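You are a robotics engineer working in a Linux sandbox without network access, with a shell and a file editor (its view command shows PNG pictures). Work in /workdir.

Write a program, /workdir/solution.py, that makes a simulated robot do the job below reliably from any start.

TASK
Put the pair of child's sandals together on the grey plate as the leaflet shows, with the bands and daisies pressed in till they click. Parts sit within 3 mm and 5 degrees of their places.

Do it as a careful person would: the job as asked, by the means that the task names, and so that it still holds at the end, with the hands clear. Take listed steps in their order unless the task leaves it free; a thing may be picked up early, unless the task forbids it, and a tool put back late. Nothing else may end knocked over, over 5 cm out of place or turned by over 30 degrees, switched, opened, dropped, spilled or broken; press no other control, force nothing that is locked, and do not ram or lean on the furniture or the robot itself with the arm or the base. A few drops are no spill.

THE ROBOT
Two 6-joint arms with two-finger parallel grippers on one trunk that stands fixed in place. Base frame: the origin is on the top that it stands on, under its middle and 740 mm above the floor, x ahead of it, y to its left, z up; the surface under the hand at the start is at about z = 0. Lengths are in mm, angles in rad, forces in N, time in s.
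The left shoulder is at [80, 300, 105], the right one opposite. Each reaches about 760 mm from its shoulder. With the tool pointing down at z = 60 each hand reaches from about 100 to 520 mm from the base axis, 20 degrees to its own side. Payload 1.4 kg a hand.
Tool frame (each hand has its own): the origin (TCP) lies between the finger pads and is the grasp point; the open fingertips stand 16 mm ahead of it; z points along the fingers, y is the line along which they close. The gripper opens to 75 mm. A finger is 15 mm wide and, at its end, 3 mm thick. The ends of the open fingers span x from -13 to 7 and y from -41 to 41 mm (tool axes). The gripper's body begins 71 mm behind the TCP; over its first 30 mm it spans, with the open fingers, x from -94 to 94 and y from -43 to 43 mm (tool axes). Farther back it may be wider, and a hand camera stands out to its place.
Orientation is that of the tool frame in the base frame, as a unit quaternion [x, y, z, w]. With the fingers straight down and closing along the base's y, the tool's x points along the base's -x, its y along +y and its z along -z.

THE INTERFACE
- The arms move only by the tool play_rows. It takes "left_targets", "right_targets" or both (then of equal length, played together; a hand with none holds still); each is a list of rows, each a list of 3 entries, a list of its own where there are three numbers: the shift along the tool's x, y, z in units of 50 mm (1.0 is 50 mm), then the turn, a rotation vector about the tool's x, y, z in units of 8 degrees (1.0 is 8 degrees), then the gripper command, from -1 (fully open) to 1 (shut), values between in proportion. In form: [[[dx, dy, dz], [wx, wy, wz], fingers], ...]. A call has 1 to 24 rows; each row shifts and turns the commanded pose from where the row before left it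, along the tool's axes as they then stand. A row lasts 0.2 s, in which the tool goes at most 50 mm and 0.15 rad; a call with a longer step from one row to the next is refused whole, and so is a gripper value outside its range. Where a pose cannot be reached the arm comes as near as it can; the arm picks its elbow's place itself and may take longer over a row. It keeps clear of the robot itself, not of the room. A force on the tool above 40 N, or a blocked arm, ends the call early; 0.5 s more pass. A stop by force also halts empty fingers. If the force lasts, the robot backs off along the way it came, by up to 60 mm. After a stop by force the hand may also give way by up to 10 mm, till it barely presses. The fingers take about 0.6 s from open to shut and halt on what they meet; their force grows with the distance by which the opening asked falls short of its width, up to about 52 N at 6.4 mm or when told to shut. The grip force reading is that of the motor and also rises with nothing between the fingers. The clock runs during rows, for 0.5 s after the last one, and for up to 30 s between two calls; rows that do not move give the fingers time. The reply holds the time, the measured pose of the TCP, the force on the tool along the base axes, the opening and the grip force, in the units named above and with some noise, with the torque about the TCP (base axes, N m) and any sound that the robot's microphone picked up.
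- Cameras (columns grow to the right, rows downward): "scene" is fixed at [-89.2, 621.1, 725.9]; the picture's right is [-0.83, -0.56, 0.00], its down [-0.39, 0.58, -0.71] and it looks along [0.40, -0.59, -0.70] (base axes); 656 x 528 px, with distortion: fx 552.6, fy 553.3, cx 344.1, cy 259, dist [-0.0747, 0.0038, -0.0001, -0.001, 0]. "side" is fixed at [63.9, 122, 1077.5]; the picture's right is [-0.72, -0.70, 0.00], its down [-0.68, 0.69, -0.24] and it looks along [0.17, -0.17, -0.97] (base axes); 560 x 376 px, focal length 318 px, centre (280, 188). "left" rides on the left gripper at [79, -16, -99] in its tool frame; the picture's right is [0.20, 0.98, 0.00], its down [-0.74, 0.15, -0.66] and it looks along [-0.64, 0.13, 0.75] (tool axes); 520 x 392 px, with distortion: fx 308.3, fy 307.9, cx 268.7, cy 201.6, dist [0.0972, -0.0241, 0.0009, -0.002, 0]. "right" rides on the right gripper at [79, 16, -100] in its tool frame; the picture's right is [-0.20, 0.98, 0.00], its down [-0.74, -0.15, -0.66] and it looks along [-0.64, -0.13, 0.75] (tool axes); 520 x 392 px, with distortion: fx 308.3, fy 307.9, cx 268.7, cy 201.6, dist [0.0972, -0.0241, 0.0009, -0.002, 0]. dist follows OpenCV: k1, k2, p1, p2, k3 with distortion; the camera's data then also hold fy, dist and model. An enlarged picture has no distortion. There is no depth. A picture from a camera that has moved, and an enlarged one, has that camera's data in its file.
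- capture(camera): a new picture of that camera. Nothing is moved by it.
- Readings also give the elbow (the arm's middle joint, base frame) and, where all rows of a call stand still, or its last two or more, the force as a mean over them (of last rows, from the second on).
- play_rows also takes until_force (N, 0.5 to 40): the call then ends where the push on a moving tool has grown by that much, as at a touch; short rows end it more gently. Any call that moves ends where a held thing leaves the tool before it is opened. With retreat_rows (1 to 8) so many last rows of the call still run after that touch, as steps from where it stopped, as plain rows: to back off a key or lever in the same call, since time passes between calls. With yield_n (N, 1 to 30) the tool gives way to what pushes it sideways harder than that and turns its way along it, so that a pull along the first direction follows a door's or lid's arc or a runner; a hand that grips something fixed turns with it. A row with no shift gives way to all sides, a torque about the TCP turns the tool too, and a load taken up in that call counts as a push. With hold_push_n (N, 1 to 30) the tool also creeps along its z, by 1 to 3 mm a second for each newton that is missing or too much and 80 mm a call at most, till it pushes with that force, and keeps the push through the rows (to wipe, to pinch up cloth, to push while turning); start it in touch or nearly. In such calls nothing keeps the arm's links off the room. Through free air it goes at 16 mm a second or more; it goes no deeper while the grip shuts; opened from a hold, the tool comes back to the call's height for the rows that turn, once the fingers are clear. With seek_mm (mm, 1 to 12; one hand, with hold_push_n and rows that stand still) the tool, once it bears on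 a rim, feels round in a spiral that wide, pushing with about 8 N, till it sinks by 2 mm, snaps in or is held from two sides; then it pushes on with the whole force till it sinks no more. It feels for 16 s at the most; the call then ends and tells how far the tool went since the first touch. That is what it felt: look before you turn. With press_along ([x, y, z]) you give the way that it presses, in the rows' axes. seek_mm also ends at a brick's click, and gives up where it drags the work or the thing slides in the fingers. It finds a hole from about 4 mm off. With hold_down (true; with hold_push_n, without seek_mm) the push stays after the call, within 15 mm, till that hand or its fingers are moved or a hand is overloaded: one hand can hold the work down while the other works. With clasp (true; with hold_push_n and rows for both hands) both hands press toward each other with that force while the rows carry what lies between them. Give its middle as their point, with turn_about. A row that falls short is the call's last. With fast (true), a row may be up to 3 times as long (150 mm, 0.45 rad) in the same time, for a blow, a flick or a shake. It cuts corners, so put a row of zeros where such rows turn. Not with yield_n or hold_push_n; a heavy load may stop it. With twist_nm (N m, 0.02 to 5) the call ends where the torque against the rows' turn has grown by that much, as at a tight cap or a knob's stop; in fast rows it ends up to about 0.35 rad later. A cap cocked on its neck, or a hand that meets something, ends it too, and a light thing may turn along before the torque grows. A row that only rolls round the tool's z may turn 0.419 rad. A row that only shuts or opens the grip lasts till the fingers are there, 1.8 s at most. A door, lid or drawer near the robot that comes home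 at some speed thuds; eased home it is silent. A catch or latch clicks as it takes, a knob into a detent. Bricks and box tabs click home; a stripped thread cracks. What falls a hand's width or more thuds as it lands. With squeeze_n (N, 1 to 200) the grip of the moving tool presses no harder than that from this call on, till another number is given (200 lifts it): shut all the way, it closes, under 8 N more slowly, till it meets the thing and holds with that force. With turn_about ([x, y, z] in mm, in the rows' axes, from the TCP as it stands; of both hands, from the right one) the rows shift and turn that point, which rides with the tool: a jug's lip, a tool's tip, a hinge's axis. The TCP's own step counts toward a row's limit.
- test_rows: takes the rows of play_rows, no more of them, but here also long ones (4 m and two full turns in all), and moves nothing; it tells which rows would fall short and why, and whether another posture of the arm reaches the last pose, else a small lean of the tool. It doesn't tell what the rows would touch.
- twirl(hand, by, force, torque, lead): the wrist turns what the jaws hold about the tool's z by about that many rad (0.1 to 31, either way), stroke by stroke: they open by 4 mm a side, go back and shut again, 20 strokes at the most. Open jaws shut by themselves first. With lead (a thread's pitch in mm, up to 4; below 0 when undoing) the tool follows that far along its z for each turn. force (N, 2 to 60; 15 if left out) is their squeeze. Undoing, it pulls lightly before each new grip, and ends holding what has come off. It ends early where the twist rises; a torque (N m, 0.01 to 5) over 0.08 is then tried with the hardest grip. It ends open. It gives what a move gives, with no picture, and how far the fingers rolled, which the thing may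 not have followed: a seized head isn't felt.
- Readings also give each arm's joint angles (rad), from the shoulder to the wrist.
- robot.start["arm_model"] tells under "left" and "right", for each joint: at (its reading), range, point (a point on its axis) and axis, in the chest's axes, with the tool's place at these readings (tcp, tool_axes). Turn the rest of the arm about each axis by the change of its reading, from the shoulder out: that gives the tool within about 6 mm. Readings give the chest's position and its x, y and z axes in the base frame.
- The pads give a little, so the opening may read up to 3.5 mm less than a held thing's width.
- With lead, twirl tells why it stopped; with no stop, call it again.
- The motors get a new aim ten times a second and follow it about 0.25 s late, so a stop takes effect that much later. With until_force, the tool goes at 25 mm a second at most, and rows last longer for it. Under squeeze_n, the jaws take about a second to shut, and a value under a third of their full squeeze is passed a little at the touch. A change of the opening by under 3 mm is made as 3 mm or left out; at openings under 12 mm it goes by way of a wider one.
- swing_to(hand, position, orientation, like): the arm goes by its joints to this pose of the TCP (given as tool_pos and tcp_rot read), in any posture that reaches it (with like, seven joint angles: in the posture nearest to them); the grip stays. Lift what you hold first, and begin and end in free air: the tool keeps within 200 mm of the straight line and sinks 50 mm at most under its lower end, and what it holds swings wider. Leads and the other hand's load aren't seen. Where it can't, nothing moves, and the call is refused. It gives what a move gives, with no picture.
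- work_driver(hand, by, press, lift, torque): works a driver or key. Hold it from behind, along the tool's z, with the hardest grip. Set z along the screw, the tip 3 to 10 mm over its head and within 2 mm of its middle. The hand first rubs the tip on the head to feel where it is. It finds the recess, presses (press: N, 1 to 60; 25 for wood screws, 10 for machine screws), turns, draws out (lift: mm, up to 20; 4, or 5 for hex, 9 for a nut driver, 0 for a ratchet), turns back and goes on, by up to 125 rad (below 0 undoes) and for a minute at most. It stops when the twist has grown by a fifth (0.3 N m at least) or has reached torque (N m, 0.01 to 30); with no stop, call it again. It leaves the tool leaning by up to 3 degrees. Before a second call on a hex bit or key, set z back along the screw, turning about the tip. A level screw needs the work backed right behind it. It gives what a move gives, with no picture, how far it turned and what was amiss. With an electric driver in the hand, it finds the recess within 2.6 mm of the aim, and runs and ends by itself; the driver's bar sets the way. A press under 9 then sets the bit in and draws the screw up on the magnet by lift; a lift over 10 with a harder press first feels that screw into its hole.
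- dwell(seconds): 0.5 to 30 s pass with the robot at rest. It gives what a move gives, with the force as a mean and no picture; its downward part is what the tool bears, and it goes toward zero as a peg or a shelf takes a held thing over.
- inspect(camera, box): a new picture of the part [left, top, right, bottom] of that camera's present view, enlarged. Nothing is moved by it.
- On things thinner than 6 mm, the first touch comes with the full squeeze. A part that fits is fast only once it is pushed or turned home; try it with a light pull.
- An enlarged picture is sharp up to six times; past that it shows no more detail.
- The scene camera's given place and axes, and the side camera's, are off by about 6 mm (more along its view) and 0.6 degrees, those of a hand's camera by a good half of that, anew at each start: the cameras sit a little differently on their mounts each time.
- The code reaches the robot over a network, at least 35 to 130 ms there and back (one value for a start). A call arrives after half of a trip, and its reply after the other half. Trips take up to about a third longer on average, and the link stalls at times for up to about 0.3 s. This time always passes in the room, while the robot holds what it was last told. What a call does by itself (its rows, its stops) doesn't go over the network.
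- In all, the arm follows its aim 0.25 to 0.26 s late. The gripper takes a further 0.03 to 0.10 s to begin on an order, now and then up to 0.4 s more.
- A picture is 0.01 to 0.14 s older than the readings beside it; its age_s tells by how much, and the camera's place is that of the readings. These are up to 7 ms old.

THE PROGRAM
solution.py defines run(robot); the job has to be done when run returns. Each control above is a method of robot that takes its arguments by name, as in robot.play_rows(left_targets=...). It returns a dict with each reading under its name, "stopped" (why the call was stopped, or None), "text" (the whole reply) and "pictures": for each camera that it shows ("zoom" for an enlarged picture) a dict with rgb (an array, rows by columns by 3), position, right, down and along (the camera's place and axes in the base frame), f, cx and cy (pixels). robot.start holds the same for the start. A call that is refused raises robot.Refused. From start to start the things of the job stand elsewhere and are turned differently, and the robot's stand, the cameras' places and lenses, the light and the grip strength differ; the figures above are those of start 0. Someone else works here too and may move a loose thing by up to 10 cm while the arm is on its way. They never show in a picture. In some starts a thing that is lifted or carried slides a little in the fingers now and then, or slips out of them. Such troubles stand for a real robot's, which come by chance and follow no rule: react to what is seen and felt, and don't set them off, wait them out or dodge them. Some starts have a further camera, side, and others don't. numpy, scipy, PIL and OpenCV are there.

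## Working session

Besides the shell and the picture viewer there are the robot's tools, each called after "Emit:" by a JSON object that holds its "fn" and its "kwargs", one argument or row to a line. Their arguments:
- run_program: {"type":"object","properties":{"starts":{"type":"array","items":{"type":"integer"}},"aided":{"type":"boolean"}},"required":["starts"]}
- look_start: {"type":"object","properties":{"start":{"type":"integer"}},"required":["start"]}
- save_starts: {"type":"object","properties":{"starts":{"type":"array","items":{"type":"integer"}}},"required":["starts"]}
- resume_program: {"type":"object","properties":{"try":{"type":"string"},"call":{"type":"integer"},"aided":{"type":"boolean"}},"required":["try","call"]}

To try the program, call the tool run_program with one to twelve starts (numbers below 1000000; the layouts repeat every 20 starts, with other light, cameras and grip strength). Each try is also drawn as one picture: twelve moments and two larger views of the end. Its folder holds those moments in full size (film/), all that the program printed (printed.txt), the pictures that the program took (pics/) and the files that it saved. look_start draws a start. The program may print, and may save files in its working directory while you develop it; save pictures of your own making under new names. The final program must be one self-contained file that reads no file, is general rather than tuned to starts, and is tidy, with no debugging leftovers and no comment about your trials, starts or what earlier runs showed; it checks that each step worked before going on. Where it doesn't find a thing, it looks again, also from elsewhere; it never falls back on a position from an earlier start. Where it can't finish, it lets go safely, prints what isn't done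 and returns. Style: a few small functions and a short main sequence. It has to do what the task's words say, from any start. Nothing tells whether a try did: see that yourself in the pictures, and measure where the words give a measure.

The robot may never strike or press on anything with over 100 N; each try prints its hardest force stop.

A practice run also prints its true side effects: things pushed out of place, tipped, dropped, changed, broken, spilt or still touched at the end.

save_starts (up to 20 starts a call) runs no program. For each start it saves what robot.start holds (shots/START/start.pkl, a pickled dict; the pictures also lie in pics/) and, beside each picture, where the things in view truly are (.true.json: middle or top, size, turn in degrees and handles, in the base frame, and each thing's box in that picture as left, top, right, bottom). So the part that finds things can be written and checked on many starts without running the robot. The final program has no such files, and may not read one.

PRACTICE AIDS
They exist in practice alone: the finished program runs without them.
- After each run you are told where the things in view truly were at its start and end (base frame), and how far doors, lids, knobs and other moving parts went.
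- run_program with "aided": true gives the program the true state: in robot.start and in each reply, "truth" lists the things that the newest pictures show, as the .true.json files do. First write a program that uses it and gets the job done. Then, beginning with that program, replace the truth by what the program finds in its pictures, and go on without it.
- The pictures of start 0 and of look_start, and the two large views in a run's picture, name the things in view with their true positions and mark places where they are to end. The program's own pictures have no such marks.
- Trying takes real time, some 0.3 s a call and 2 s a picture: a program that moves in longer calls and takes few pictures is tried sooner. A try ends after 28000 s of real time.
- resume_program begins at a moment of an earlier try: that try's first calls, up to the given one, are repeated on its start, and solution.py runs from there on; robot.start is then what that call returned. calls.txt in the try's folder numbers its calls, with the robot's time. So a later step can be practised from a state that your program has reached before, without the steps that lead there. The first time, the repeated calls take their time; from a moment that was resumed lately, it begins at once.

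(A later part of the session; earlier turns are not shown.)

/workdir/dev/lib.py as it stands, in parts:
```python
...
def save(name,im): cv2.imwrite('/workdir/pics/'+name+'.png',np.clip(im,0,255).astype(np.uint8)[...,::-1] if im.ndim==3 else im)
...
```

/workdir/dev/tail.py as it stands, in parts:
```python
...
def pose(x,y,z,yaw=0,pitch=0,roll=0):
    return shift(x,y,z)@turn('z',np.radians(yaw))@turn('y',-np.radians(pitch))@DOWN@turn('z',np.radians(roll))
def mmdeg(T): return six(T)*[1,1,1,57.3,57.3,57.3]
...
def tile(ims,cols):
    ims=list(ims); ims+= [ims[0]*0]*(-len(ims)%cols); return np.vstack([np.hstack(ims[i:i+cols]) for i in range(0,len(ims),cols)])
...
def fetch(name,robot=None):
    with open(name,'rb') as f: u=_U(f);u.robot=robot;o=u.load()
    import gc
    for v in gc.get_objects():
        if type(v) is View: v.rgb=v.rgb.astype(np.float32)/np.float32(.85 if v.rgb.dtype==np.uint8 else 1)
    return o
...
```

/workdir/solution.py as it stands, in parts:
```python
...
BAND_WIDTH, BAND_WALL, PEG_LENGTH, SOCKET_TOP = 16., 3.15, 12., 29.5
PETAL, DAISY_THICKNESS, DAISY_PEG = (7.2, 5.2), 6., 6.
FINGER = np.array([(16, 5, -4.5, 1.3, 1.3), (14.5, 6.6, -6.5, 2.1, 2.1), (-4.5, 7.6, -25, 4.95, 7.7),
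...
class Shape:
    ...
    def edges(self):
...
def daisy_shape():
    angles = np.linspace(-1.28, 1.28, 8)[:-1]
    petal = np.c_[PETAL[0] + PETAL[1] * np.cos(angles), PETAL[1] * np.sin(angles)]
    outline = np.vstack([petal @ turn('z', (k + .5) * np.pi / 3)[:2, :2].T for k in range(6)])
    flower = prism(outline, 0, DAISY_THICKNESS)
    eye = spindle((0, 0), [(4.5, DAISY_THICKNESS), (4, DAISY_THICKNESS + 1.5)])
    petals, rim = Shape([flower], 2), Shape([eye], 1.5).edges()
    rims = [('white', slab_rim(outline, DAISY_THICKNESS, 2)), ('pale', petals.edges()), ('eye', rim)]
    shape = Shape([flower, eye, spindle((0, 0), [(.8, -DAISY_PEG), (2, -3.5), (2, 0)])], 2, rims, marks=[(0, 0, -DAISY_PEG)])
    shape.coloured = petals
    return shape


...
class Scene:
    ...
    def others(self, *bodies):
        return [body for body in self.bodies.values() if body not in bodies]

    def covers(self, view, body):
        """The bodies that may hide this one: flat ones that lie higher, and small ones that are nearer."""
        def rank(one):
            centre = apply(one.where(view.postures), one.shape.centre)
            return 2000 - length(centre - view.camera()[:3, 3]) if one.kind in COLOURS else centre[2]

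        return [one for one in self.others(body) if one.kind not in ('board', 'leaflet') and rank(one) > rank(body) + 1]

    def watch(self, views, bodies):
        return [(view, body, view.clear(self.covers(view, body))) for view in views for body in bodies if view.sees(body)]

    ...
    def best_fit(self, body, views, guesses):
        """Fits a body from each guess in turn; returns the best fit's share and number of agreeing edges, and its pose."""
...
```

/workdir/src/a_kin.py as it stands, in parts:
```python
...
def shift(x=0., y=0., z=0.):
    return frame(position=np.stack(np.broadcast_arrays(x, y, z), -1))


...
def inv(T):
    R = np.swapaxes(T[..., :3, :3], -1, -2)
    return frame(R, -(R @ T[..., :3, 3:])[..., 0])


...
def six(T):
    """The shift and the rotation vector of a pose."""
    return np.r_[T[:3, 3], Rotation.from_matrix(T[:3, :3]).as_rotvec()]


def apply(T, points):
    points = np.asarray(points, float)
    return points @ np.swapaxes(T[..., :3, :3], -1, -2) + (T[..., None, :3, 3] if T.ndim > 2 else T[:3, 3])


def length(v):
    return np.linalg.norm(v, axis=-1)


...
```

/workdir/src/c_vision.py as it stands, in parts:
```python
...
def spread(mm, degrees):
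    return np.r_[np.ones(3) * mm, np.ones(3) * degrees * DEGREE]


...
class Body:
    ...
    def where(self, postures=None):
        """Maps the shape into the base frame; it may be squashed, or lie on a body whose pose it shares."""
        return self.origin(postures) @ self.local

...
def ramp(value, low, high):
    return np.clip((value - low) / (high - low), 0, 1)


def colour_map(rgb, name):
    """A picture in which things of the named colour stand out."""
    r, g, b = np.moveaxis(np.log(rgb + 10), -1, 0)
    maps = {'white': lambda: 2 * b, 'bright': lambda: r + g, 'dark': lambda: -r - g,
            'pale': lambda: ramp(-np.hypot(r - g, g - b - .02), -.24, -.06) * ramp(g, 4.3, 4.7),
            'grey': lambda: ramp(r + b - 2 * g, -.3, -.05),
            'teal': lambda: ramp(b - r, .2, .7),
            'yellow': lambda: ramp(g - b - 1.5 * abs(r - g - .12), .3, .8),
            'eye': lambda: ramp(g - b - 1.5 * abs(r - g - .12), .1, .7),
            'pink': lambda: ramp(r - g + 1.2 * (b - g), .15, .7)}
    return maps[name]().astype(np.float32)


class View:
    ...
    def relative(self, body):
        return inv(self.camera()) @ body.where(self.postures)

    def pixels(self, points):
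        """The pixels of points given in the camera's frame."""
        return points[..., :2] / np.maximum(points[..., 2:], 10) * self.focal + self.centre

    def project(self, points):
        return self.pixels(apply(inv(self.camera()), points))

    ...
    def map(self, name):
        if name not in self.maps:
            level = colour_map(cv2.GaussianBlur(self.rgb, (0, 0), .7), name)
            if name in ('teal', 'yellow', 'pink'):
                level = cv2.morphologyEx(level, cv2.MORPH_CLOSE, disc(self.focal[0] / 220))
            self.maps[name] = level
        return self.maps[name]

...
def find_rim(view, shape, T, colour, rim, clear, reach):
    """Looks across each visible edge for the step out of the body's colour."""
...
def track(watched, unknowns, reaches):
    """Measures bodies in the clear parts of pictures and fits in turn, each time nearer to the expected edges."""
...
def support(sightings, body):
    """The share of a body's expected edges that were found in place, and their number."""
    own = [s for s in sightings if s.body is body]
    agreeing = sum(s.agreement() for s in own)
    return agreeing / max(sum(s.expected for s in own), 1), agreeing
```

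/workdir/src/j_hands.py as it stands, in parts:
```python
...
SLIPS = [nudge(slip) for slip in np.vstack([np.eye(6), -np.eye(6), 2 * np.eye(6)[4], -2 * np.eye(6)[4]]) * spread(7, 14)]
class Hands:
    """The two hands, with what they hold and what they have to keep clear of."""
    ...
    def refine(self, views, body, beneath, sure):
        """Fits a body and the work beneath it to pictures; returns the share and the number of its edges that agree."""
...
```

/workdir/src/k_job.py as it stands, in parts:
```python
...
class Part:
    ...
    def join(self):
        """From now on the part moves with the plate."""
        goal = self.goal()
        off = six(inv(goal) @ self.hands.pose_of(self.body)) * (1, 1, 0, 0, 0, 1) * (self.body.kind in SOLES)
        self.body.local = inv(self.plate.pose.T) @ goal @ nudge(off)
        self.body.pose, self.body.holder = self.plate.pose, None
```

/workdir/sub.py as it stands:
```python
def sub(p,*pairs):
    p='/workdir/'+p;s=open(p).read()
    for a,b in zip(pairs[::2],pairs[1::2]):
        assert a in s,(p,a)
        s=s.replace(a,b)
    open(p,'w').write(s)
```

```bash
cd /workdir; cat dev/lib.py; du -sh runs; df -h /workdir | tail -1; ls runs | tr '\n' ' '; echo; python - <<'E'
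import glob,re
for d in sorted(glob.glob('/workdir/runs/03[5-9]*')+glob.glob('/workdir/runs/04*')):
    L=[re.match(r'\[(\d+)\]  refine (\d+) (\w+) ([\d.]+)/(\d+)',l) for l in open(d+'/printed.txt')];L=[m.groups() for m in L if m]
    print(d[14:],' '.join('%s:%s %s/%s>%s/%s'%(b[1],b[2][:3],a[3],a[4],b[3],b[4]) for a,b in zip(L,L[1:]) if a[0]==b[0]))
    print('     daisy',' '.join(l[3][1:] for l in L if l[2]=='daisy'))
E
```

```text
import glob,pickle,sys,time
for _f in sorted(glob.glob('/workdir/src/[a-y]_*.py'))+['/workdir/dev/tail.py']: exec(compile(open(_f).read(),_f,'exec'))
def save(name,im): cv2.imwrite('/workdir/pics/'+name+'.png',np.clip(im,0,255).astype(np.uint8)[...,::-1] if im.ndim==3 else im)
def load_old(run):
    L=pickle.load(open(f'/workdir/runs/{run}/log.pkl','rb'))
    st=L[-1]['start']
    arms={h:Arm(h,inv(links(h,np.array(st['arm_model'][h]['at'])[[0,1,3,4,5,6]])[-1])@camera_pose(st['pictures'][h])) for h in SIDE}
    views=[];last=None
    for l in L:
        if l['tag']=='start': continue
        c=l['cam']
        if last is None or last['r']['clock']!=l['r']['clock'] or last['cam']!=c:
            P={h:Posture(arms[h],angles_read(l['r'],h),l['r'][h+'_grip_width']) for h in SIDE}
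        v=View(l['pic'],c,P);v.tag=l['tag'];v.truth=l.get('truth');views.append(v);last=l
    return arms,views,st
def rectify(view,F,xr,yr,res):
    x,y=np.meshgrid(np.arange(*xr,res),np.arange(yr[1],yr[0],-res))
    uv=view.project(apply(F,np.stack([x,y,0*x],-1))).astype(np.float32)
    return cv2.remap(view.rgb,uv[...,0],uv[...,1],cv2.INTER_CUBIC),sample(view.clear(margin=4),uv)
def grid(im,xr,yr,res,step=10):
    im=np.clip(im,0,255).astype(np.uint8)
    for x in range(int(np.ceil(xr[0]/step))*step,int(xr[1]),step):
        u=int(round((x-xr[0])/res)); im[:,u]=im[:,u]*.6+np.array([255,60,60])*.4; cv2.putText(im,str(x),(u+1,10),0,.35,(255,255,0),1)
    for y in range(int(np.ceil((yr[0]+.01)/step))*step,int(yr[1]),step):
        v=int(round((yr[1]-y)/res)); im[v]=im[v]*.6+np.array([255,60,60])*.4; cv2.putText(im,str(y),(1,v-1),0,.35,(255,255,0),1)
    return im
7.7G	runs
/dev/vda        252G  9.9G   72G  13% /
002_start1 003_start6 004_start6 005_start6 006_start6 007_start6 008_start0 008_start11 008_start13 008_start15 008_start18 008_start19 008_start3 008_start8 009_start0 010_start0 011_start0 011_start1 011_start10 011_start12 011_start14 011_start16 011_start17 011_start2 011_start4 011_start5 011_start7 011_start9 012_start0 013_start0 014_start0 015_start0 016_start0 017_start0 018_start0 019_start0 020_start0 021_start0 021_start3 021_start7 022_start3 023_start0 024_start0 025_start0 026_start0 027_start3 028_start3 029_start3 030_start3 031_start0 031_start1 032_start0 033_start2 033_start3 033_start4 033_start5 034_start5 035_start10 035_start11 035_start6 035_start7 035_start8 035_start9 036_start10 037_start21 038_start10 038_start12 038_start13 038_start17 038_start6 038_start7 039_start10 040_start10 041_start10 041_start14 041_start15 041_start16 041_start18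 041_start19 041_start5 
035_start10 13:tre 0.38/50>1.00/130 73:ins 0.65/73>0.91/105 140:toe 0.00/0>0.06/7
     daisy 
035_start11 25:cor 0.67/64>0.71/80 143:dai 0.58/74>0.81/108
     daisy .00 .00 .73 .58 .81 .74 .72 .74 .74 .98 .96 .96 .88 .87 .89 .81 .89 .92 .93 .89 .92 .93 .96 .99 .96 .00
035_start6 70:ins 0.66/120>0.66/122
     daisy .00 .00 .75 .83 .86 .86 .88 .95 .95 .96 .98 .98 .94 .88 .87 .87 .88 .87 .88 .87 .86 .94 .95 .92 .71 .72 .88 .88 .89 .93
035_start7 85:ins 0.67/73>0.67/73
     daisy 
035_start8 
     daisy .97 .95 .84 .69 .69 .62 .62 .68 .53 .64 .68 .63 .71 .87 .92 .96 .93 .85 .87 .72 .72 .75 .78 .98
035_start9 49:foo 0.04/14>0.10/29 149:toe 0.00/0>0.07/9 174:dai 0.55/62>0.91/112 188:dai 0.47/28>0.65/42 190:dai 0.48/15>0.86/31
     daisy .55 .91 .87 .88 .88 .78 .81 .86 .84 .98 .99 .95 .98 .71 .47 .65 .48 .86 .81 .76 .96 .88 .89 .90 .96 .86 .92 .92 .92 .99 .98 .98
036_start10 2:toe 0.01/1>0.12/16
     daisy 
037_start21 
     daisy 
038_start10 16:tre 0.38/87>0.42/97 18:tre 0.56/128>0.69/160 20:tre 0.50/110>0.79/186
     daisy 
038_start12 210:ins 0.62/114>0.83/149
     daisy .00 .99 .89 .88 .90 .87 .89 .98 .00 .00 .98 .99 .99 .91 .83 .83 .86 .91 .81 .88 .91 .97 .00 .00 .00
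038_start13 46:foo 0.64/77>0.64/77 151:dai 0.70/92>0.70/94
     daisy .00 .97 .74 .86 .88 .89 .86 .89 .89 .86 .92 .98 .98 .00 .00 .99 .72 .68 .70 .70 .71 .76 .80 .94 .88 .93
038_start17 173:dai 0.66/108>0.82/139
     daisy .97 .95 .67 .74 .78 .80 .79 .98 .99 .99 .00 .00 .99 .75 .80 .98 .81 .88 .78 .83 .74 .66 .82 .84 .70 .66 .69 .72 .73 .96 .97 .99 .98
038_start6 67:ins 0.67/125>0.66/124
     daisy .00 .00 .84 .82 .87 .87 .88 .95 .91 .94 .94 .98 .91 .89 .82 .87 .90 .90 .85 .89 .89 .92 .00 .00 .99
038_start7 69:ins 0.55/46>0.98/93 145:dai 0.13/16>0.99/125
     daisy .00 .99 .72 .87 .89 .88 .84 .96 .97 .99 .99 .13 .99 .99 .87 .84 .85 .87 .89 .83 .86 .89 .96 .97 .99 .99
039_start10 
     daisy 
040_start10 
     daisy 
041_start10 112:toe 0.00/0>0.04/6 154:dai 0.41/24>0.76/45 157:dai 0.58/78>0.59/81 162:dai 0.45/61>0.53/68 164:dai 0.47/58>0.56/53 168:dai 0.49/56>0.50/70 170:dai 0.53/59>0.51/72 173:dai 0.17/36>0.22/41
     daisy .00 .98 .70 .65 .85 .87 .90 .74 .96 .97 .98 .73 .75 .41 .76 .66 .58 .59 .53 .50 .51 .45 .53 .47 .56 .59 .58 .49 .50 .53 .51 .59 .17 .22
041_start14 97:ins 0.45/92>0.93/205
     daisy .98 .97 .88 .89 .84 .90 .90 .84 .88 .87 .95 .98 .99 .00 .99 .99 .72 .73 .77 .69 .71 .85 .98 .97 .98 .97 .98
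041_start15 78:ins 0.47/115>0.81/191 163:dai 0.70/37>0.78/43 169:dai 0.02/2>0.19/20
     daisy .78 .73 .76 .66 .72 .64 .70 .78 .63 .98 .95 .98 .02 .19 .89 .87 .77 .68 .70 .71 .76 .94 .92 .94 .93
041_start16 153:dai 0.17/22>0.92/122
     daisy .92 .88 .72 .77 .78 .79 .84 .89 .90 .89 .91 .17 .92 .85 .74 .77 .88 .89 .93 .97 .90 .90 .92
041_start18 34:cor 0.57/64>0.62/80
     daisy .91 .91 .89 .74 .67 .64 .72 .92 .93 .90 .91 .93 .94 .81 .67 .66 .71 .70 .90 .91 .93 .94
041_start19 69:ins 0.56/50>0.88/80 71:ins 0.46/82>0.76/122
     daisy .96 .92 .88 .69 .78 .85 .88 .95 .90 .89 .91 .99 .94 .73 .88 .92 .91 .91 .97 .94 .91 .93
041_start5 117:ins 0.53/105>0.57/113 163:toe 0.34/47>0.75/109 182:dai 0.48/63>0.51/71 184:dai 0.50/72>0.50/73 186:dai 0.34/60>0.49/76 188:dai 0.33/60>0.48/61 190:dai 0.16/33>0.31/55
     daisy .00 .92 .71 .48 .51 .50 .50 .34 .49 .33 .48 .16 .31
```

```bash
cd /workdir/dev; cat > d1.py <<'E'
from lib import *
import lib,re
nop=lambda *a,**k:None
lib.dbg_record=lib.dbg_refine=lib.dbg=nop
def snaps(pat,kind='daisy'):
    for d in sorted(glob.glob('/workdir/runs/'+pat)):
        last=None
        for l in open(d+'/printed.txt'):
            m=re.match(r'\[(\d+)\]  refine (\d+) (\w+) ([\d.]+)/(\d+)',l)
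            if m and m[3]==kind and m[1]!=last: last=m[1];yield d,int(m[2]),float(m[4])
def load(d,n):
    sc,views,body,beneath,sure,truth=fetch(f'{d}/s{n:03d}.pkl');return Hands(None,sc),views,body,beneath,sure
if __name__=='__main__':
    ims=[]
    for d,n in [('041_start5',180),('041_start5',183),('041_start10',156),('041_start18',139),('041_start15',165),('035_start8',150),('038_start13',150),('041_start14',196)]:
        try: H,views,body,beneath,sure=load('/workdir/runs/'+d,n)
        except Exception as e: print(d,n,e);continue
        for v in views:
            c=v.project(apply(body.where(v.postures),body.shape.centre));r=int(20*v.focal[0]/length(apply(v.relative(body),body.shape.centre)))
            crop=lambda im:cv2.resize(cv2.getRectSubPix(im.astype(np.float32),(2*r,2*r),tuple(c)),(160,160))
            rgb=cv2.GaussianBlur(v.rgb,(0,0),.7);R,G,B=np.moveaxis(np.log(rgb+10),-1,0)
            ne=ramp(-np.hypot(R-G,G-B-.02),-.3,-.06)*ramp(G,3.8,4.2)
            ims.append(np.vstack([crop(v.rgb)]+[crop(np.dstack([m*255]*3)) for m in (v.map('pale'),ne)]))
    save('m',tile(ims,8))
E
python d1.py
```

```text
035_start8 150 [Errno 2] No such file or directory: '/workdir/runs/035_start8/s150.pkl'
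```

View /workdir/pics/m.png

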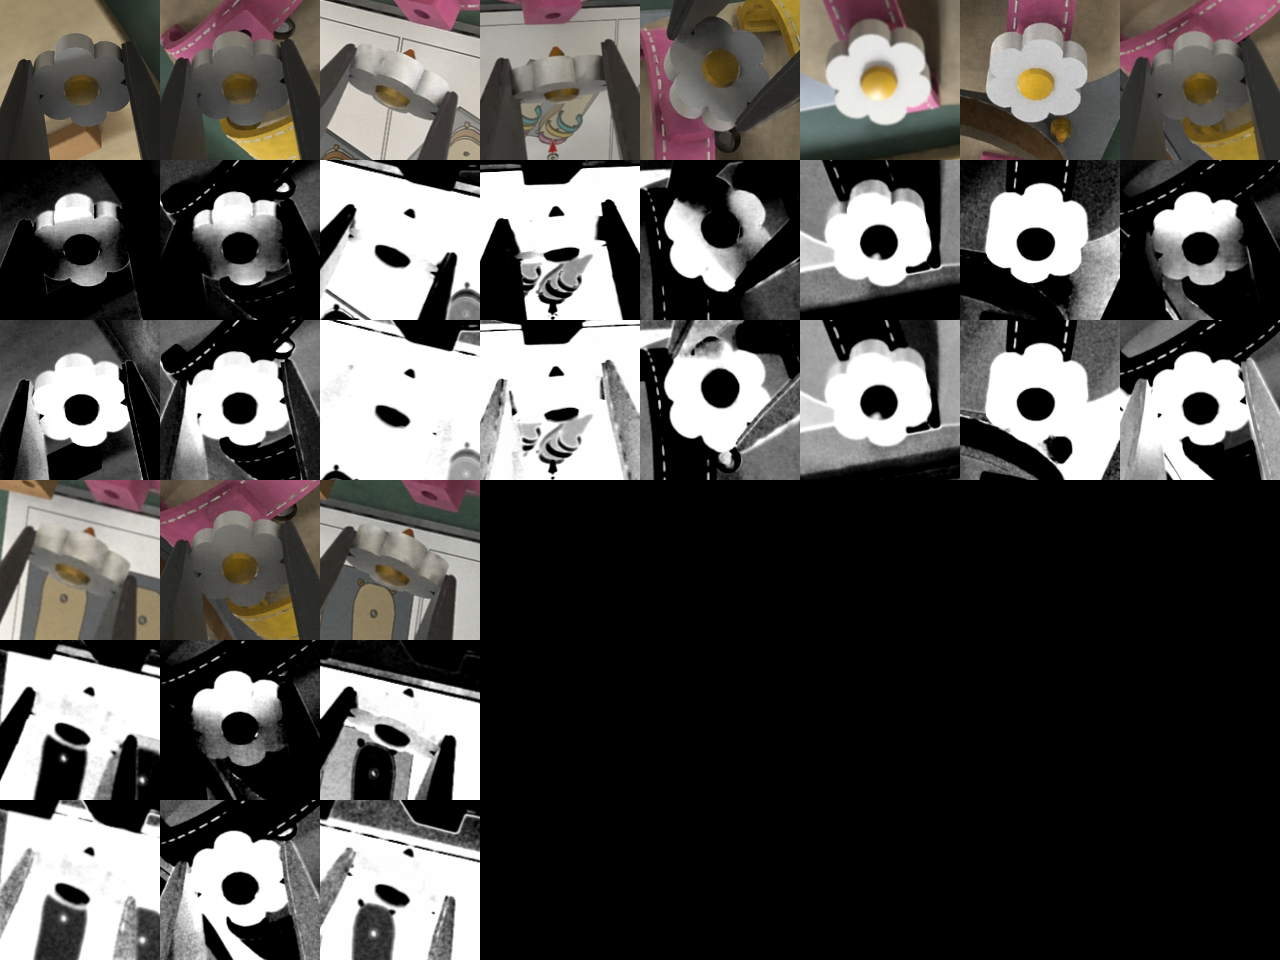

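```bash
cd /workdir; cp -r src /tmp/src_041; python - <<'E'
from sub import sub
sub('src/c_vision.py',"""            'grey': lambda""","""            'plain': lambda: ramp(-np.hypot(r - g, g - b - .02), -.28, -.06) * ramp(g, 3.5, 4.7),
            'grey': lambda""")
sub('src/b_shapes.py',"('pale', petals.edges())","('plain', petals.edges())")
sub('src/f_scene.py','''        """The bodies that may hide this one: flat ones that lie higher, and small ones that are nearer."""''',
'''        """The bodies that may hide this one: flat ones that lie higher, small ones that are nearer, and white behind white."""''',
"""        return [one for one in self.others(body) if one.kind not in ('board', 'leaflet') and rank(one) > rank(body) + 1]
""","""        above = [one for one in self.others(body) if one.kind not in ('board', 'leaflet') and rank(one) > rank(body) + 1]
        return above + [self.bodies['leaflet', None]] * (body.kind in ('tread', 'daisy'))
""")
E
cd dev; cat > d2.py <<'E'
from d1 import *
for pat in sys.argv[1:]:
  last=None
  for d,n,old in snaps(pat):
    if d!=last: print('\n'+d[14:]);last=d
    H,views,body,beneath,sure=load(d,n);T=body.pose.T
    s,c=H.refine(views,body,beneath,sure)
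    print(' %d%s%d:%.2f>%.2f/%d %.1f'%(n,'h' if body.holder else '_',len(views),old,s,c,length(six(inv(T)@body.pose.T)[:3])),end='')
E
(python d2.py '041_start1[0458]' > /tmp/f1.txt 2>&1 &); python d2.py '041_start5' '041_start1[69]' '038_start1[37]'; sleep 10; cat /tmp/f1.txt
```

```text
041_start5
 178_1:1.00>1.00/113 3.0 179_1:0.92>0.99/118 0.7 180h1:0.71>0.72/60 0.7 181h2:0.48>0.72/58 0.1 183h2:0.50>0.78/65 1.7 185h2:0.34>0.82/68 3.7 187h2:0.33>0.36/41 0.6 189_2:0.16>0.06/7 1.0
041_start16
 141_1:0.92>0.92/110 1.7 142_1:0.88>0.88/105 0.6 143h1:0.72>0.71/59 1.1 144h2:0.77>0.83/112 1.0 145h2:0.78>0.79/124 0.1 146h2:0.79>0.80/127 0.1 147h2:0.84>0.87/134 0.5 148_2:0.89>0.90/227 1.2 149_1:0.90>0.90/112 0.8 150_1:0.89>0.89/107 0.8 151_1:0.91>0.89/113 1.3 152_1:0.17>0.14/18 2.3 154_1:0.85>0.91/115 1.1 155h1:0.74>0.74/65 6.2 156h2:0.77>0.87/119 2.2 157h2:0.88>0.88/140 0.6 158h2:0.89>0.89/142 0.0 159h2:0.93>0.93/140 0.4 160_2:0.97>0.97/249 0.8 161_1:0.90>0.90/112 1.1 162_1:0.90>0.90/113 0.9 163_1:0.92>0.91/116 1.5
041_start19
 123_1:0.96>0.96/110 2.5 124_1:0.92>0.92/110 1.0 125h1:0.88>0.88/73 0.8 126h2:0.69>0.69/116 2.7 127h2:0.78>0.78/124 0.2 128h2:0.85>0.86/139 0.0 129h2:0.88>0.88/140 0.0 130_2:0.95>0.95/233 0.4 131_1:0.90>0.90/114 1.1 132_1:0.89>0.89/109 0.8 133_1:0.91>0.91/118 0.8 134_1:0.99>0.99/126 2.6 135_1:0.94>0.94/119 0.6 136h1:0.73>0.80/70 1.8 137h2:0.88>0.90/103 0.9 138h2:0.92>0.93/96 0.1 139h2:0.91>0.90/101 0.3 140h2:0.91>0.92/101 0.2 141_2:0.97>0.97/251 0.5 142_1:0.94>0.94/112 0.9 143_1:0.91>0.90/110 1.1 144_1:0.93>0.93/114 1.6
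038_start13
 132_1:1.00>1.00/119 3.3 133_1:0.97>0.97/116 0.9 134h1:0.74>0.74/60 0.8 135h2:0.86>0.86/123 2.0 136h2:0.88>0.88/126 0.6 137h2:0.89>0.89/132 0.3 138h2:0.86>0.86/117 0.7 139h2:0.89>0.89/133 0.9 140h2:0.89>0.89/128 0.6 141h2:0.86>0.86/119 0.2 142_2:0.92>0.92/221 0.8 143_1:0.98>0.98/117 1.7 144_1:0.98>0.98/107 1.6 145_1:1.00>1.00/115 0.5 146_1:1.00>1.00/111 3.4 147_1:0.99>0.99/118 0.6 148h1:0.72>0.72/60 0.7 149h2:0.68>0.75/60 0.1 150h2:0.70>0.88/73 1.6 152h2:0.71>0.86/71 1.3 153h2:0.76>0.90/94 0.4 154_2:0.80>0.99/147 1.0 155_1:0.94>0.93/94 1.1 156_1:0.88>0.88/82 0.4 157_1:0.93>0.93/98 2.3
038_start17
 151_1:0.97>0.98/117 2.4 152_1:0.95>0.97/115 0.4 153h1:0.67>0.69/59 2.2 154h2:0.74>0.74/101 1.3 155h2:0.78>0.79/130 0.0 156h2:0.80>0.82/133 0.0 157h2:0.79>0.81/132 0.0 158_2:0.98>0.98/246 0.6 159_1:0.99>0.94/114 0.8 160_1:0.99>0.97/96 0.7 161_1:1.00>1.00/111 0.5 162_1:1.00>1.00/127 2.3 163_1:0.99>0.99/127 2.5 164_1:0.75>0.75/79 2.6 165_1:0.80>0.80/83 1.4 166h1:0.98>1.00/87 0.7 167_1:0.81>0.81/86 2.8 168_1:0.88>0.88/119 0.8 169_1:0.78>0.78/81 2.7 170_1:0.83>0.83/85 0.8 171h1:0.74>0.79/45 1.5 172h2:0.66>0.76/45 0.1 174h2:0.84>0.78/58 1.7 175h2:0.70>0.95/18 2.8 176h2:0.66>0.76/75 2.8 177h2:0.69>0.79/95 0.0 178h2:0.72>0.80/89 0.0 179h2:0.73>0.83/96 0.2 180_2:0.96>0.96/239 0.6 181_1:0.97>0.97/107 0.9 182_1:0.99>0.96/94 0.2 183_1:0.98>0.98/116 2.6
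041_start10
 140_1:1.00>1.00/127 2.9 141_1:0.98>0.98/124 0.6 142h1:0.70>0.85/56 4.4 143h2:0.65>0.86/55 0.2 144h2:0.85>0.89/73 0.3 145h2:0.87>0.90/74 0.1 146h2:0.90>0.90/77 1.1 147_2:0.74>0.94/142 1.0 148_1:0.96>0.96/118 2.0 149_1:0.97>0.97/114 0.9 150_1:0.98>0.98/126 2.3 151_1:0.73>0.74/78 1.8 152_1:0.75>0.75/79 1.3 153h1:0.41>0.80/47 0.7 155h2:0.66>0.87/71 3.4 156h2:0.58>0.91/70 2.4 158h2:0.53>0.89/70 2.9 159h2:0.50>0.77/59 2.4 160h2:0.51>0.64/50 2.0 161h2:0.45>0.68/50 1.5 163h2:0.47>0.74/49 2.3 165h2:0.59>0.74/55 2.5 166h2:0.58>0.82/61 2.5 167h2:0.49>0.86/66 2.0 169h2:0.53>0.76/58 2.2 171h2:0.59>0.87/59 2.7 172_2:0.17>0.06/7 2.0
041_start14
 178_1:0.98>0.98/125 3.1 179_1:0.97>0.98/124 1.0 180h1:0.88>0.88/77 0.9 181h2:0.89>0.89/99 1.7 182h2:0.84>0.84/87 0.2 183h2:0.90>0.89/91 0.1 184h2:0.90>0.90/97 0.0 185h2:0.84>0.84/91 0.3 186h2:0.88>0.88/91 0.1 187h2:0.87>0.87/94 0.1 188_2:0.95>0.95/248 0.7 189_1:0.98>0.98/119 1.9 190_1:0.99>0.99/119 0.8 191_1:1.00>1.00/120 1.2 192_1:0.99>1.00/119 2.4 193_1:0.99>0.99/118 1.3 194h1:0.72>0.72/58 0.5 195h2:0.73>0.86/67 0.3 196h2:0.77>0.89/72 1.5 197h2:0.69>0.87/84 0.1 198h2:0.71>0.81/96 0.1 199_2:0.85>0.95/166 0.8 200_1:0.98>0.98/118 1.1 201_1:0.97>0.94/110 0.6 202_1:0.98>0.98/120 0.4 203_1:0.97>0.97/111 0.5 204_1:0.98>0.98/121 1.9
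041_start15
 156_1:0.78>0.78/82 1.4 157_1:0.73>0.72/76 1.1 158h1:0.76>0.74/43 1.0 159h2:0.66>0.83/44 1.8 160h2:0.72>0.93/42 1.4 161h2:0.64>0.95/39 1.5 162h2:0.70>0.90/35 1.2 164_2:0.63>1.00/112 2.7 165_1:0.98>0.98/120 0.8 166_1:0.95>0.96/119 0.5 167_1:0.98>0.96/122 1.0 168_1:0.02>0.02/2 2.5 170_1:0.89>0.89/117 3.2 171_1:0.87>0.87/116 0.3 172h1:0.77>0.77/68 1.1 173h2:0.68>0.91/49 1.4 174h2:0.70>0.81/55 0.4 175h2:0.71>0.81/65 0.2 176h2:0.76>0.85/75 0.1 177_2:0.94>0.94/241 0.9 178_1:0.92>0.92/115 0.9 179_1:0.94>0.94/119 0.9 180_1:0.93>0.93/118 1.5
041_start18
 131_1:0.91>0.91/115 2.7 132_1:0.91>0.91/116 1.6 133h1:0.89>0.87/76 1.4 134h2:0.74>0.81/98 1.4 135h2:0.67>0.72/89 0.4 136h2:0.64>0.72/87 0.1 137h2:0.72>0.78/94 0.2 138_2:0.92>0.92/238 0.9 139_1:0.93>0.92/111 1.1 140_1:0.90>0.90/103 0.8 141_1:0.91>0.92/110 1.2 142_1:0.93>0.94/113 3.5 143_1:0.94>0.95/113 0.3 144h1:0.81>0.81/64 1.0 145h2:0.67>0.73/98 1.8 146h2:0.66>0.76/100 0.2 147h2:0.71>0.75/98 0.4 148h2:0.70>0.72/87 0.5 149_2:0.90>0.91/218 1.2 150_1:0.91>0.92/114 0.9 151_1:0.93>0.92/110 1.0 152_1:0.94>0.92/114 1.5
```

```bash
cd /workdir; cat > dev/d3.py <<'E'
from d1 import *
for pat in sys.argv[1:]:
  L=list(snaps(pat));prev=None
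  for d,n,old in L:
    H,views,body,beneath,sure=load(d,n)
    if body.holder and len(views)==1:
        T0=body.pose.T;res=[]
        for s in (4,2,1):
            H,views,body,beneath,sure=load(d,n);H.refine(views,body,beneath,spread(s,8));res.append(body.pose.T[:3,3].copy())
        prev=(d,n,T0,res)
    elif body.holder and prev and prev[0]==d:
        s,c=H.refine(views,body,beneath,spread(5,5));cnt=[int(support([x],body)[1]) for x in track(H.scene.watch(views,[body]),[body.pose],(1,))]
        t=body.pose.T[:3,3];print(d[14:],prev[1],cnt,'grasp',(prev[2][:3,3]-t).round(1),*[(r-t).round(1) for r in prev[3]]);prev=None
E
cd dev; (python d3.py '041_start1[0458]' '038_start[67]' > /tmp/f1.txt 2>&1 &); python d3.py '041_start5' '041_start1[69]' '038_start1[237]' ; sleep 15; cat /tmp/f1.txt
```

```text
041_start5 180 [57, 0] grasp [ 0.1 -0.4  0.6] [-0.1  0.   0.1] [-0.1 -0.   0.2] [-0.2 -0.   0.3]
041_start16 143 [71, 35] grasp [ 1.3  0.2 -0.1] [ 0.6 -0.2 -0.8] [ 0.6 -0.1 -0.8] [ 0.6 -0.1 -0.7]
041_start16 155 [59, 60] grasp [ 3.4 -0.3 -7.7] [ 1.4  0.5 -1.9] [ 3.5  1.  -4.7] [ 4.5  1.2 -6. ]
041_start19 125 [59, 55] grasp [ 1.3  0.  -2.9] [ 1.6 -0.3 -2.2] [ 1.7 -0.3 -2.3] [ 1.8 -0.3 -2.4]
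041_start19 136 [79, 17] grasp [-1.   0.1 -1.5] [ 0.6 -0.1 -0.8] [ 0.5 -0.1 -0.7] [ 0.4 -0.1 -0.6]
038_start12 265 [78, 15] grasp [ 0.3  0.3 -0.6] [ 0.4 -0.1 -0.6] [ 0.4 -0.1 -0.5] [ 0.4 -0.1 -0.5]
038_start12 276 [72, 10] grasp [ 1.2 -0.4 -1.5] [ 1.   0.2 -1.3] [ 1.   0.2 -1.3] [ 1.1  0.2 -1.4]
038_start13 134 [70, 52] grasp [ 0.8  0.1 -2.1] [ 1.2 -0.2 -1.6] [ 1.3 -0.2 -1.7] [ 1.3 -0.2 -1.7]
038_start13 148 [59, 0] grasp [ 0.6 -0.3  0.1] [-0.1  0.   0. ] [-0.  0. -0.] [ 0.   0.  -0.1]
038_start17 153 [69, 34] grasp [ 2.7  0.2 -0.1] [ 0.8 -0.2 -1. ] [ 0.8 -0.2 -1.1] [ 1.  -0.2 -1.2]
038_start17 171 [46, 0] grasp [ 0.1 -0.2 -1.4] [-0.  -0.   0.1] [ 0.3  0.  -0.4] [ 0.6  0.  -0.8]
041_start10 142 [55, 0] grasp [3.7 0.3 2.4] [ 0.2  0.  -0.2] [ 0.2 -0.  -0.3] [ 0.7 -0.1 -0.3]
041_start10 153 [0, 71] grasp [ 4.8 -0.5 -0.9] [ 4.1 -0.5 -1. ] [ 4.2 -0.5 -1.1] [ 4.3 -0.4 -1.2]
041_start14 180 [79, 15] grasp [ 1.9  0.3 -1.5] [ 1.1 -0.2 -1.6] [ 1.2 -0.3 -1.6] [ 1.3 -0.3 -1.7]
041_start14 194 [67, 0] grasp [-0.1 -0.5  0.3] [-0.2  0.   0.3] [-0.2 -0.   0.3] [-0.2 -0.   0.3]
041_start15 158 [0, 42] grasp [ 3.2  0.4 -0.3] [ 2.7 -0.2  0.4] [ 3.1 -0.1 -0.1] [ 3.1  0.4 -0.3]
041_start15 172 [22, 28] grasp [-0.4 -0.5  0.4] [-0.9  0.   1.3] [-0.6  0.1  1. ] [-0.4  0.1  0.7]
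041_start18 133 [79, 17] grasp [ 1.6  0.2 -2.3] [ 0.9 -0.2 -1.2] [ 1.1 -0.2 -1.5] [ 1.4 -0.3 -1.9]
041_start18 144 [60, 39] grasp [ 0.7 -0.3 -2.4] [ 1.   0.2 -1.6] [ 1.1  0.2 -1.7] [ 1.2  0.2 -1.8]
038_start6 142 [71, 16] grasp [ 1.8  0.3 -1.1] [ 0.8 -0.1 -1.1] [ 0.9 -0.1 -1.2] [ 1.  -0.1 -1.4]
038_start6 153 [73, 10] grasp [ 3.8 -0.  -1.3] [ 1.4  0.4 -1.9] [ 1.6  0.4 -2.1] [ 1.8  0.5 -2.4]
038_start7 135 [71, 49] grasp [ 1.5  0.  -2.2] [ 1.3 -0.2 -1.6] [ 1.4 -0.2 -1.8] [ 1.5 -0.2 -1.9]
038_start7 147 [76, 14] grasp [ 0.5 -0.2 -3.5] [ 0.8  0.2 -1.1] [ 1.1  0.3 -1.5] [ 1.5  0.4 -2.1]
```

```bash
cd /workdir; cat > dev/d4.py <<'E'
from d1 import *
# two-view fits with free shape: mean outward miss of each rim
rows=[]
for pat in sys.argv[1:]:
  for d,n,old in snaps(pat):
    H,views,body,beneath,sure=load(d,n)
    if len(views)<2 or body.holder: continue
    s,c=H.refine(views,body,beneath,sure)
    if c<200: continue
    out=[]
    for v,b,clear in H.scene.watch(views,[body]):
        T=v.relative(b);dist=apply(T,b.shape.centre)[2];px=v.focal[0]/dist
        for colour,rim in b.shape.rims:
            e,k=find_rim(v,b.shape,T,colour,rim,clear,max(px,2.5));m=-((v.pixels(apply(T,e[0]))-e[1])*e[2]).sum(1)/px
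            out.append(np.median(m) if len(m)>8 else np.nan)
    rows.append(out);print(d[14:],n,np.round(out,2),flush=True)
print(np.nanmedian(rows,0))
E
cd dev; (python d4.py '041_start1[0458]' '038_start[67]' > /tmp/f1.txt 2>&1 &); python d4.py '041_start1[69]' '038_start1[237]' ; sleep 15; cat /tmp/f1.txt
```

```text
041_start16 148 [ 0.18  0.16  0.03  0.09  0.1  -0.  ]
041_start16 160 [0.14 0.16 0.04 0.13 0.13 0.02]
041_start19 130 [ 0.19  0.19  0.05  0.08  0.09 -0.07]
041_start19 141 [ 0.15  0.17  0.02  0.08  0.13 -0.06]
038_start12 270 [ 0.15  0.17  0.04  0.1   0.13 -0.04]
038_start12 284 [ 0.18  0.18  0.01  0.09  0.1  -0.02]
038_start13 142 [ 0.19  0.18  0.01  0.15  0.17 -0.02]
038_start17 158 [ 0.16  0.14  0.04  0.08  0.11 -0.02]
038_start17 180 [ 0.2   0.19  0.07  0.12  0.14 -0.02]
[ 0.18  0.17  0.04  0.09  0.13 -0.02]
041_start14 188 [ 0.18  0.18  0.05  0.07  0.09 -0.02]
041_start15 177 [0.08 0.1  0.   0.15 0.16 0.04]
041_start18 138 [ 0.18  0.21  0.01  0.13  0.13 -0.06]
041_start18 149 [ 0.2   0.2  -0.    0.13  0.16  0.03]
038_start6 147 [0.19 0.2  0.02 0.11 0.13 0.04]
038_start6 161 [ 0.18  0.17  0.07  0.09  0.11 -0.08]
038_start7 140 [0.16 0.17 0.05 0.13 0.17 0.03]
038_start7 155 [ 0.16  0.17  0.03  0.1   0.12 -0.04]
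[0.18 0.17 0.03 0.12 0.13 0.01]
```

```bash
cd /workdir; python - <<'E'
from sub import sub
sub('src/b_shapes.py',"(7.2, 5.2)","(7.2, 5.35)")
E
cd dev; (python d3.py '041_start1[0458]' '038_start[67]' > /tmp/f1.txt 2>&1 &); python d3.py '041_start5' '041_start1[69]' '038_start1[237]' ; sleep 15; cat /tmp/f1.txt
```

```text
041_start5 180 [58, 0] grasp [ 1.3 -0.1 -0.9] [ 0.1  0.1 -0.1] [ 0.4  0.1 -0.5] [ 0.7  0.2 -0.9]
041_start16 143 [69, 57] grasp [ 1.3  0.2 -0.1] [-0.1 -0.   0.1] [ 0.2 -0.1 -0.2] [ 0.4 -0.1 -0.5]
041_start16 155 [58, 63] grasp [ 3.5 -0.3 -7.8] [ 0.8  0.3 -1.1] [ 3.5  1.  -4.7] [ 4.6  1.2 -6.1]
041_start19 125 [59, 55] grasp [ 1.4  0.  -3. ] [ 0.8 -0.1 -1. ] [ 1.1 -0.2 -1.4] [ 1.5 -0.2 -2. ]
041_start19 136 [79, 17] grasp [-0.9  0.1 -1.7] [ 0.1 -0.  -0.1] [ 0.2 -0.  -0.3] [ 0.4 -0.1 -0.5]
038_start12 265 [75, 15] grasp [ 0.5  0.3 -1. ] [-0.1 -0.   0.2] [ 0.2 -0.1 -0.2] [ 0.5 -0.1 -0.6]
038_start12 276 [68, 12] grasp [ 1.3 -0.3 -1.6] [ 0.3  0.  -0.3] [ 0.6  0.1 -0.8] [ 1.   0.2 -1.2]
038_start13 134 [68, 53] grasp [ 0.8  0.1 -2.3] [ 0.5 -0.1 -0.6] [ 0.7 -0.1 -1. ] [ 1.1 -0.2 -1.5]
038_start13 148 [62, 0] grasp [ 1.5 -0.2 -1.2] [-0.  0. -0.] [ 0.3  0.1 -0.5] [ 0.7  0.1 -1. ]
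038_start17 153 [69, 34] grasp [ 2.7  0.2 -0.1] [-0.1  0.   0.1] [ 0.2 -0.1 -0.3] [ 0.7 -0.2 -0.9]
038_start17 171 [44, 0] grasp [ 0.4 -0.2 -1.9] [ 0.3  0.  -0.4] [ 0.7  0.1 -1. ] [ 0.9  0.1 -1.3]
041_start10 142 [55, 0] grasp [4.5 0.1 1.4] [ 0.2 -0.  -0.3] [ 0.6 -0.1 -0.7] [ 1.4 -0.2 -1.1]
041_start10 153 [0, 71] grasp [ 2.9 -0.2 -1.6] [ 1.9 -0.1 -1.3] [ 2.2 -0.1 -1.7] [ 2.3 -0.1 -1.9]
041_start14 180 [80, 13] grasp [ 2.   0.3 -1.6] [ 0.5 -0.1 -0.7] [ 0.8 -0.2 -1.1] [ 1.2 -0.3 -1.6]
041_start14 194 [69, 0] grasp [ 0.8 -0.3 -1.1] [-0.   0.   0.2] [ 0.2  0.1 -0.2] [ 0.5  0.1 -0.7]
041_start15 158 [0, 42] grasp [ 1.5 -0.3 -1. ] [ 0.8 -0.7 -0.2] [ 1.3 -0.7 -0.8] [ 1.4 -0.3 -1. ]
041_start15 172 [22, 27] grasp [-0.5 -0.5  0.5] [-1.4 -0.1  2. ] [-0.9  0.   1.4] [-0.5  0.1  0.9]
041_start18 133 [79, 17] grasp [ 1.6  0.2 -2.3] [ 0.2 -0.  -0.2] [ 0.7 -0.1 -0.9] [ 1.3 -0.2 -1.8]
041_start18 144 [59, 41] grasp [ 0.9 -0.2 -2.6] [ 0.3  0.  -0.5] [ 0.7  0.1 -1.1] [ 1.2  0.2 -1.7]
038_start6 142 [71, 16] grasp [ 2.1  0.3 -1.4] [ 0.3 -0.  -0.4] [ 0.7 -0.1 -1. ] [ 1.1 -0.2 -1.5]
038_start6 153 [74, 10] grasp [ 3.7 -0.  -1.2] [ 0.6  0.2 -0.9] [ 1.2  0.3 -1.5] [ 1.6  0.4 -2.1]
038_start7 135 [71, 49] grasp [ 1.6  0.  -2.4] [ 0.5 -0.  -0.6] [ 0.9 -0.1 -1.1] [ 1.4 -0.2 -1.7]
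038_start7 147 [76, 14] grasp [ 0.6 -0.2 -3.6] [ 0.2  0.  -0.2] [ 0.7  0.2 -1. ] [ 1.4  0.3 -1.9]
```

```bash
cd /workdir; cat > dev/d5.py <<'E'
from d1 import *
for d in sorted(sum([glob.glob('/workdir/runs/'+p) for p in sys.argv[1:]],[])):
    L=[re.match(r'\[(\d+)\]  refine (\d+) (\w+) ([\d.]+)/(\d+)',l) for l in open(d+'/printed.txt')];L=[m.groups() for m in L if m]
    for a,b in zip(L,L[1:]):
        if a[0]!=b[0]: continue
        try: H,views,body,beneath,sure=load(d,int(a[1]))
        except FileNotFoundError: continue
        expected=body.pose.T;s,c=H.refine(views,body,beneath,sure);first=body.pose.T
        pivot = inv(expected) @ shift(z=10) if body.holder else shift(*body.shape.centre)
        s0,c0,_=H.scene.best_fit(body,views,[first])
        s1,c1,T=H.scene.best_fit(body, views, expected @ pivot @ SLIPS @ inv(pivot));body.pose.T=T
        s2,c2=H.refine(views,body,beneath,sure)
        print(d[14:],a[1],a[2],'h' if body.holder else '_',len(views),'first %.2f/%d same %.2f/%d best %.2f/%d then %.2f/%d'%(s,c,s0,c0,s1,c1,s2,c2),mmdeg(inv(first)@body.pose.T).round(1),flush=True)
E
cd dev; (python d5.py '041_start1[0458]' '038_start[67]' > /tmp/f1.txt 2>&1 &); python d5.py '041_start5' '041_start1[69]' '038_start1[0237]' '035_start*'; sleep 15; cat /tmp/f1.txt
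```

```text
038_start10 15 tread h 2 first 0.72/151 same 0.43/77 best 0.76/142 then 0.71/155 [-0.1  0.   0.  -0.1  0.   0. ]
038_start10 17 tread h 2 first 0.81/151 same 0.86/148 best 0.86/149 then 0.81/154 [ 0.   0.1 -0.1 -0.  -0.   0. ]
038_start10 19 tread h 2 first 0.80/173 same 0.85/161 best 0.86/162 then 0.81/184 [-0.  0.  0. -0.  0.  0.]
038_start12 209 instep h 2 first 0.62/115 same 0.81/149 best 0.80/145 then 0.82/148 [ 0.5 -3.4  2.8 -1.7  0.1  0.4]
038_start13 45 footbed h 1 first 0.64/77 same 0.63/74 best 0.71/85 then 0.70/84 [-0.   0.   0.3  0.6 -0.2 -0. ]
038_start13 150 daisy h 2 first 0.88/73 same 0.88/73 best 0.89/74 then 0.88/73 [ 0.   0.   0.  -0.1  0.1  0. ]
038_start17 172 daisy h 2 first 0.78/46 same 0.76/45 best 0.83/74 then 0.75/45 [-1.  -0.4 -0.3  0.   0.2  0.1]
041_start16 152 daisy _ 1 first 0.15/19 same 0.22/29 best 0.98/125 then 0.98/128 [ 0.7 -4.9 -1.7 24.6 -8.5  2. ]
041_start19 68 instep h 1 first 0.59/54 same 0.69/58 best 0.95/86 then 0.88/81 [-0.6 11.9  2.9 24.6  0.6  0.5]
041_start19 70 instep h 2 first 0.53/94 same 0.68/113 best 0.77/126 then 0.93/151 [ -1.  -11.9   2.6 -26.6   0.9  -2. ]
041_start5 116 instep h 2 first 0.55/109 same 0.58/114 best 0.60/119 then 0.56/111 [-0.1  0.  -0.1  0.  -0.   0. ]
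041_start5 162 toe _ 1 first 0.34/47 same 0.48/71 best 0.78/114 then 0.75/109 [  4.   -3.1  -5.4  -6.4   4.9 -10.6]
041_start5 181 daisy h 2 first 0.72/58 same 0.70/57 best 0.73/59 then 0.72/58 [-0.4  0.4 -0.7  0.3  0.2 -0.4]
041_start5 183 daisy h 2 first 0.78/65 same 0.80/65 best 0.81/66 then 0.80/65 [ 0.1 -0.1  0.1  0.1 -0.  -0. ]
041_start5 185 daisy h 2 first 0.82/68 same 0.82/68 best 0.84/68 then 0.81/67 [ 0.8 -0.6  1.3 -0.1 -1.2 -0.4]
041_start5 187 daisy h 2 first 0.42/48 same 0.44/50 best 0.61/59 then 0.60/61 [ 1.7 -1.4  2.9  0.6 -2.5 -0.7]
041_start5 189 daisy _ 2 first 0.04/4 same 0.09/10 best 0.16/20 then 0.09/12 [ -0.4   1.1   1.3  -2.1 -22.4   2.1]
038_start6 66 instep _ 1 first 0.67/124 same 0.71/133 best 0.75/141 then 0.68/126 [ 0.4  0.1 -0.3  0.3 -1.   0.4]
038_start7 68 instep h 1 first 0.52/45 same 0.98/91 best 0.98/93 then 0.98/93 [ 5.7  0.4  0.5  0.3 -5.7  5.8]
038_start7 144 daisy _ 1 first 0.12/15 same 0.99/125 best 1.00/126 then 0.99/125 [ -3.   -1.4   0.6  -5.2 -22.   -0.6]
041_start10 111 toe _ 1 first 0.00/0 same 0.01/1 best 0.07/9 then 0.07/10 [-5.9  4.3 -2.9  8.5  0.2  0.7]
041_start10 153 daisy h 1 first 0.78/46 same 0.78/46 best 0.80/47 then 0.80/47 [ 4.1 -3.1 -1.1 -0.7 -1.1 -0.1]
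041_start10 156 daisy h 2 first 0.92/71 same 0.95/63 best 0.95/63 then 0.91/73 [ 0.2 -0.1  0.   0.2  0.  -0.2]
041_start10 161 daisy h 2 first 0.62/45 same 0.82/59 best 0.84/63 then 0.81/64 [-2.6  0.7 -6.4 -1.5 -3.5  1.1]
041_start10 163 daisy h 2 first 0.73/48 same 0.85/61 best 0.85/61 then 0.83/64 [-2.5  1.6 -5.4  4.  -5.2 -2.8]
041_start10 167 daisy h 2 first 0.83/65 same 0.85/66 best 0.87/68 then 0.85/67 [-1.7  0.3 -4.  -0.6 -2.  -0.2]
041_start10 169 daisy h 2 first 0.74/56 same 0.83/57 best 0.83/59 then 0.80/63 [-3.6  0.6 -6.1 -1.4 -2.   0.7]
041_start10 172 daisy _ 2 first 0.05/6 same 0.09/10 best 0.20/23 then 0.17/21 [-0.6 -5.7 -3.   1.4 -7.5 -3.9]
041_start14 96 instep h 2 first 0.35/72 same 0.95/208 best 0.94/209 then 0.93/204 [ 4.7 -0.2 -0.1  0.4 -4.6  5.5]
041_start15 77 instep h 2 first 0.47/113 same 0.82/196 best 0.83/202 then 0.81/190 [ 0.  -0.2  1.5 -3.6 -0.1  0. ]
041_start15 162 daisy h 2 first 0.97/32 same 0.97/34 best 1.00/35 then 0.95/38 [-0.1 -0.2  0.3 -3.1 -0.5 -0.3]
041_start15 168 daisy _ 1 first 0.03/4 same 0.26/27 best 0.23/24 then 0.28/29 [-1.4  2.3  3.4 33.7 11.6 11.6]
041_start18 33 cork h 2 first 0.62/80 same 0.62/80 best 0.62/80 then 0.62/80 [-0.1  0.   0.1  0.1 -0.   0. ]
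```

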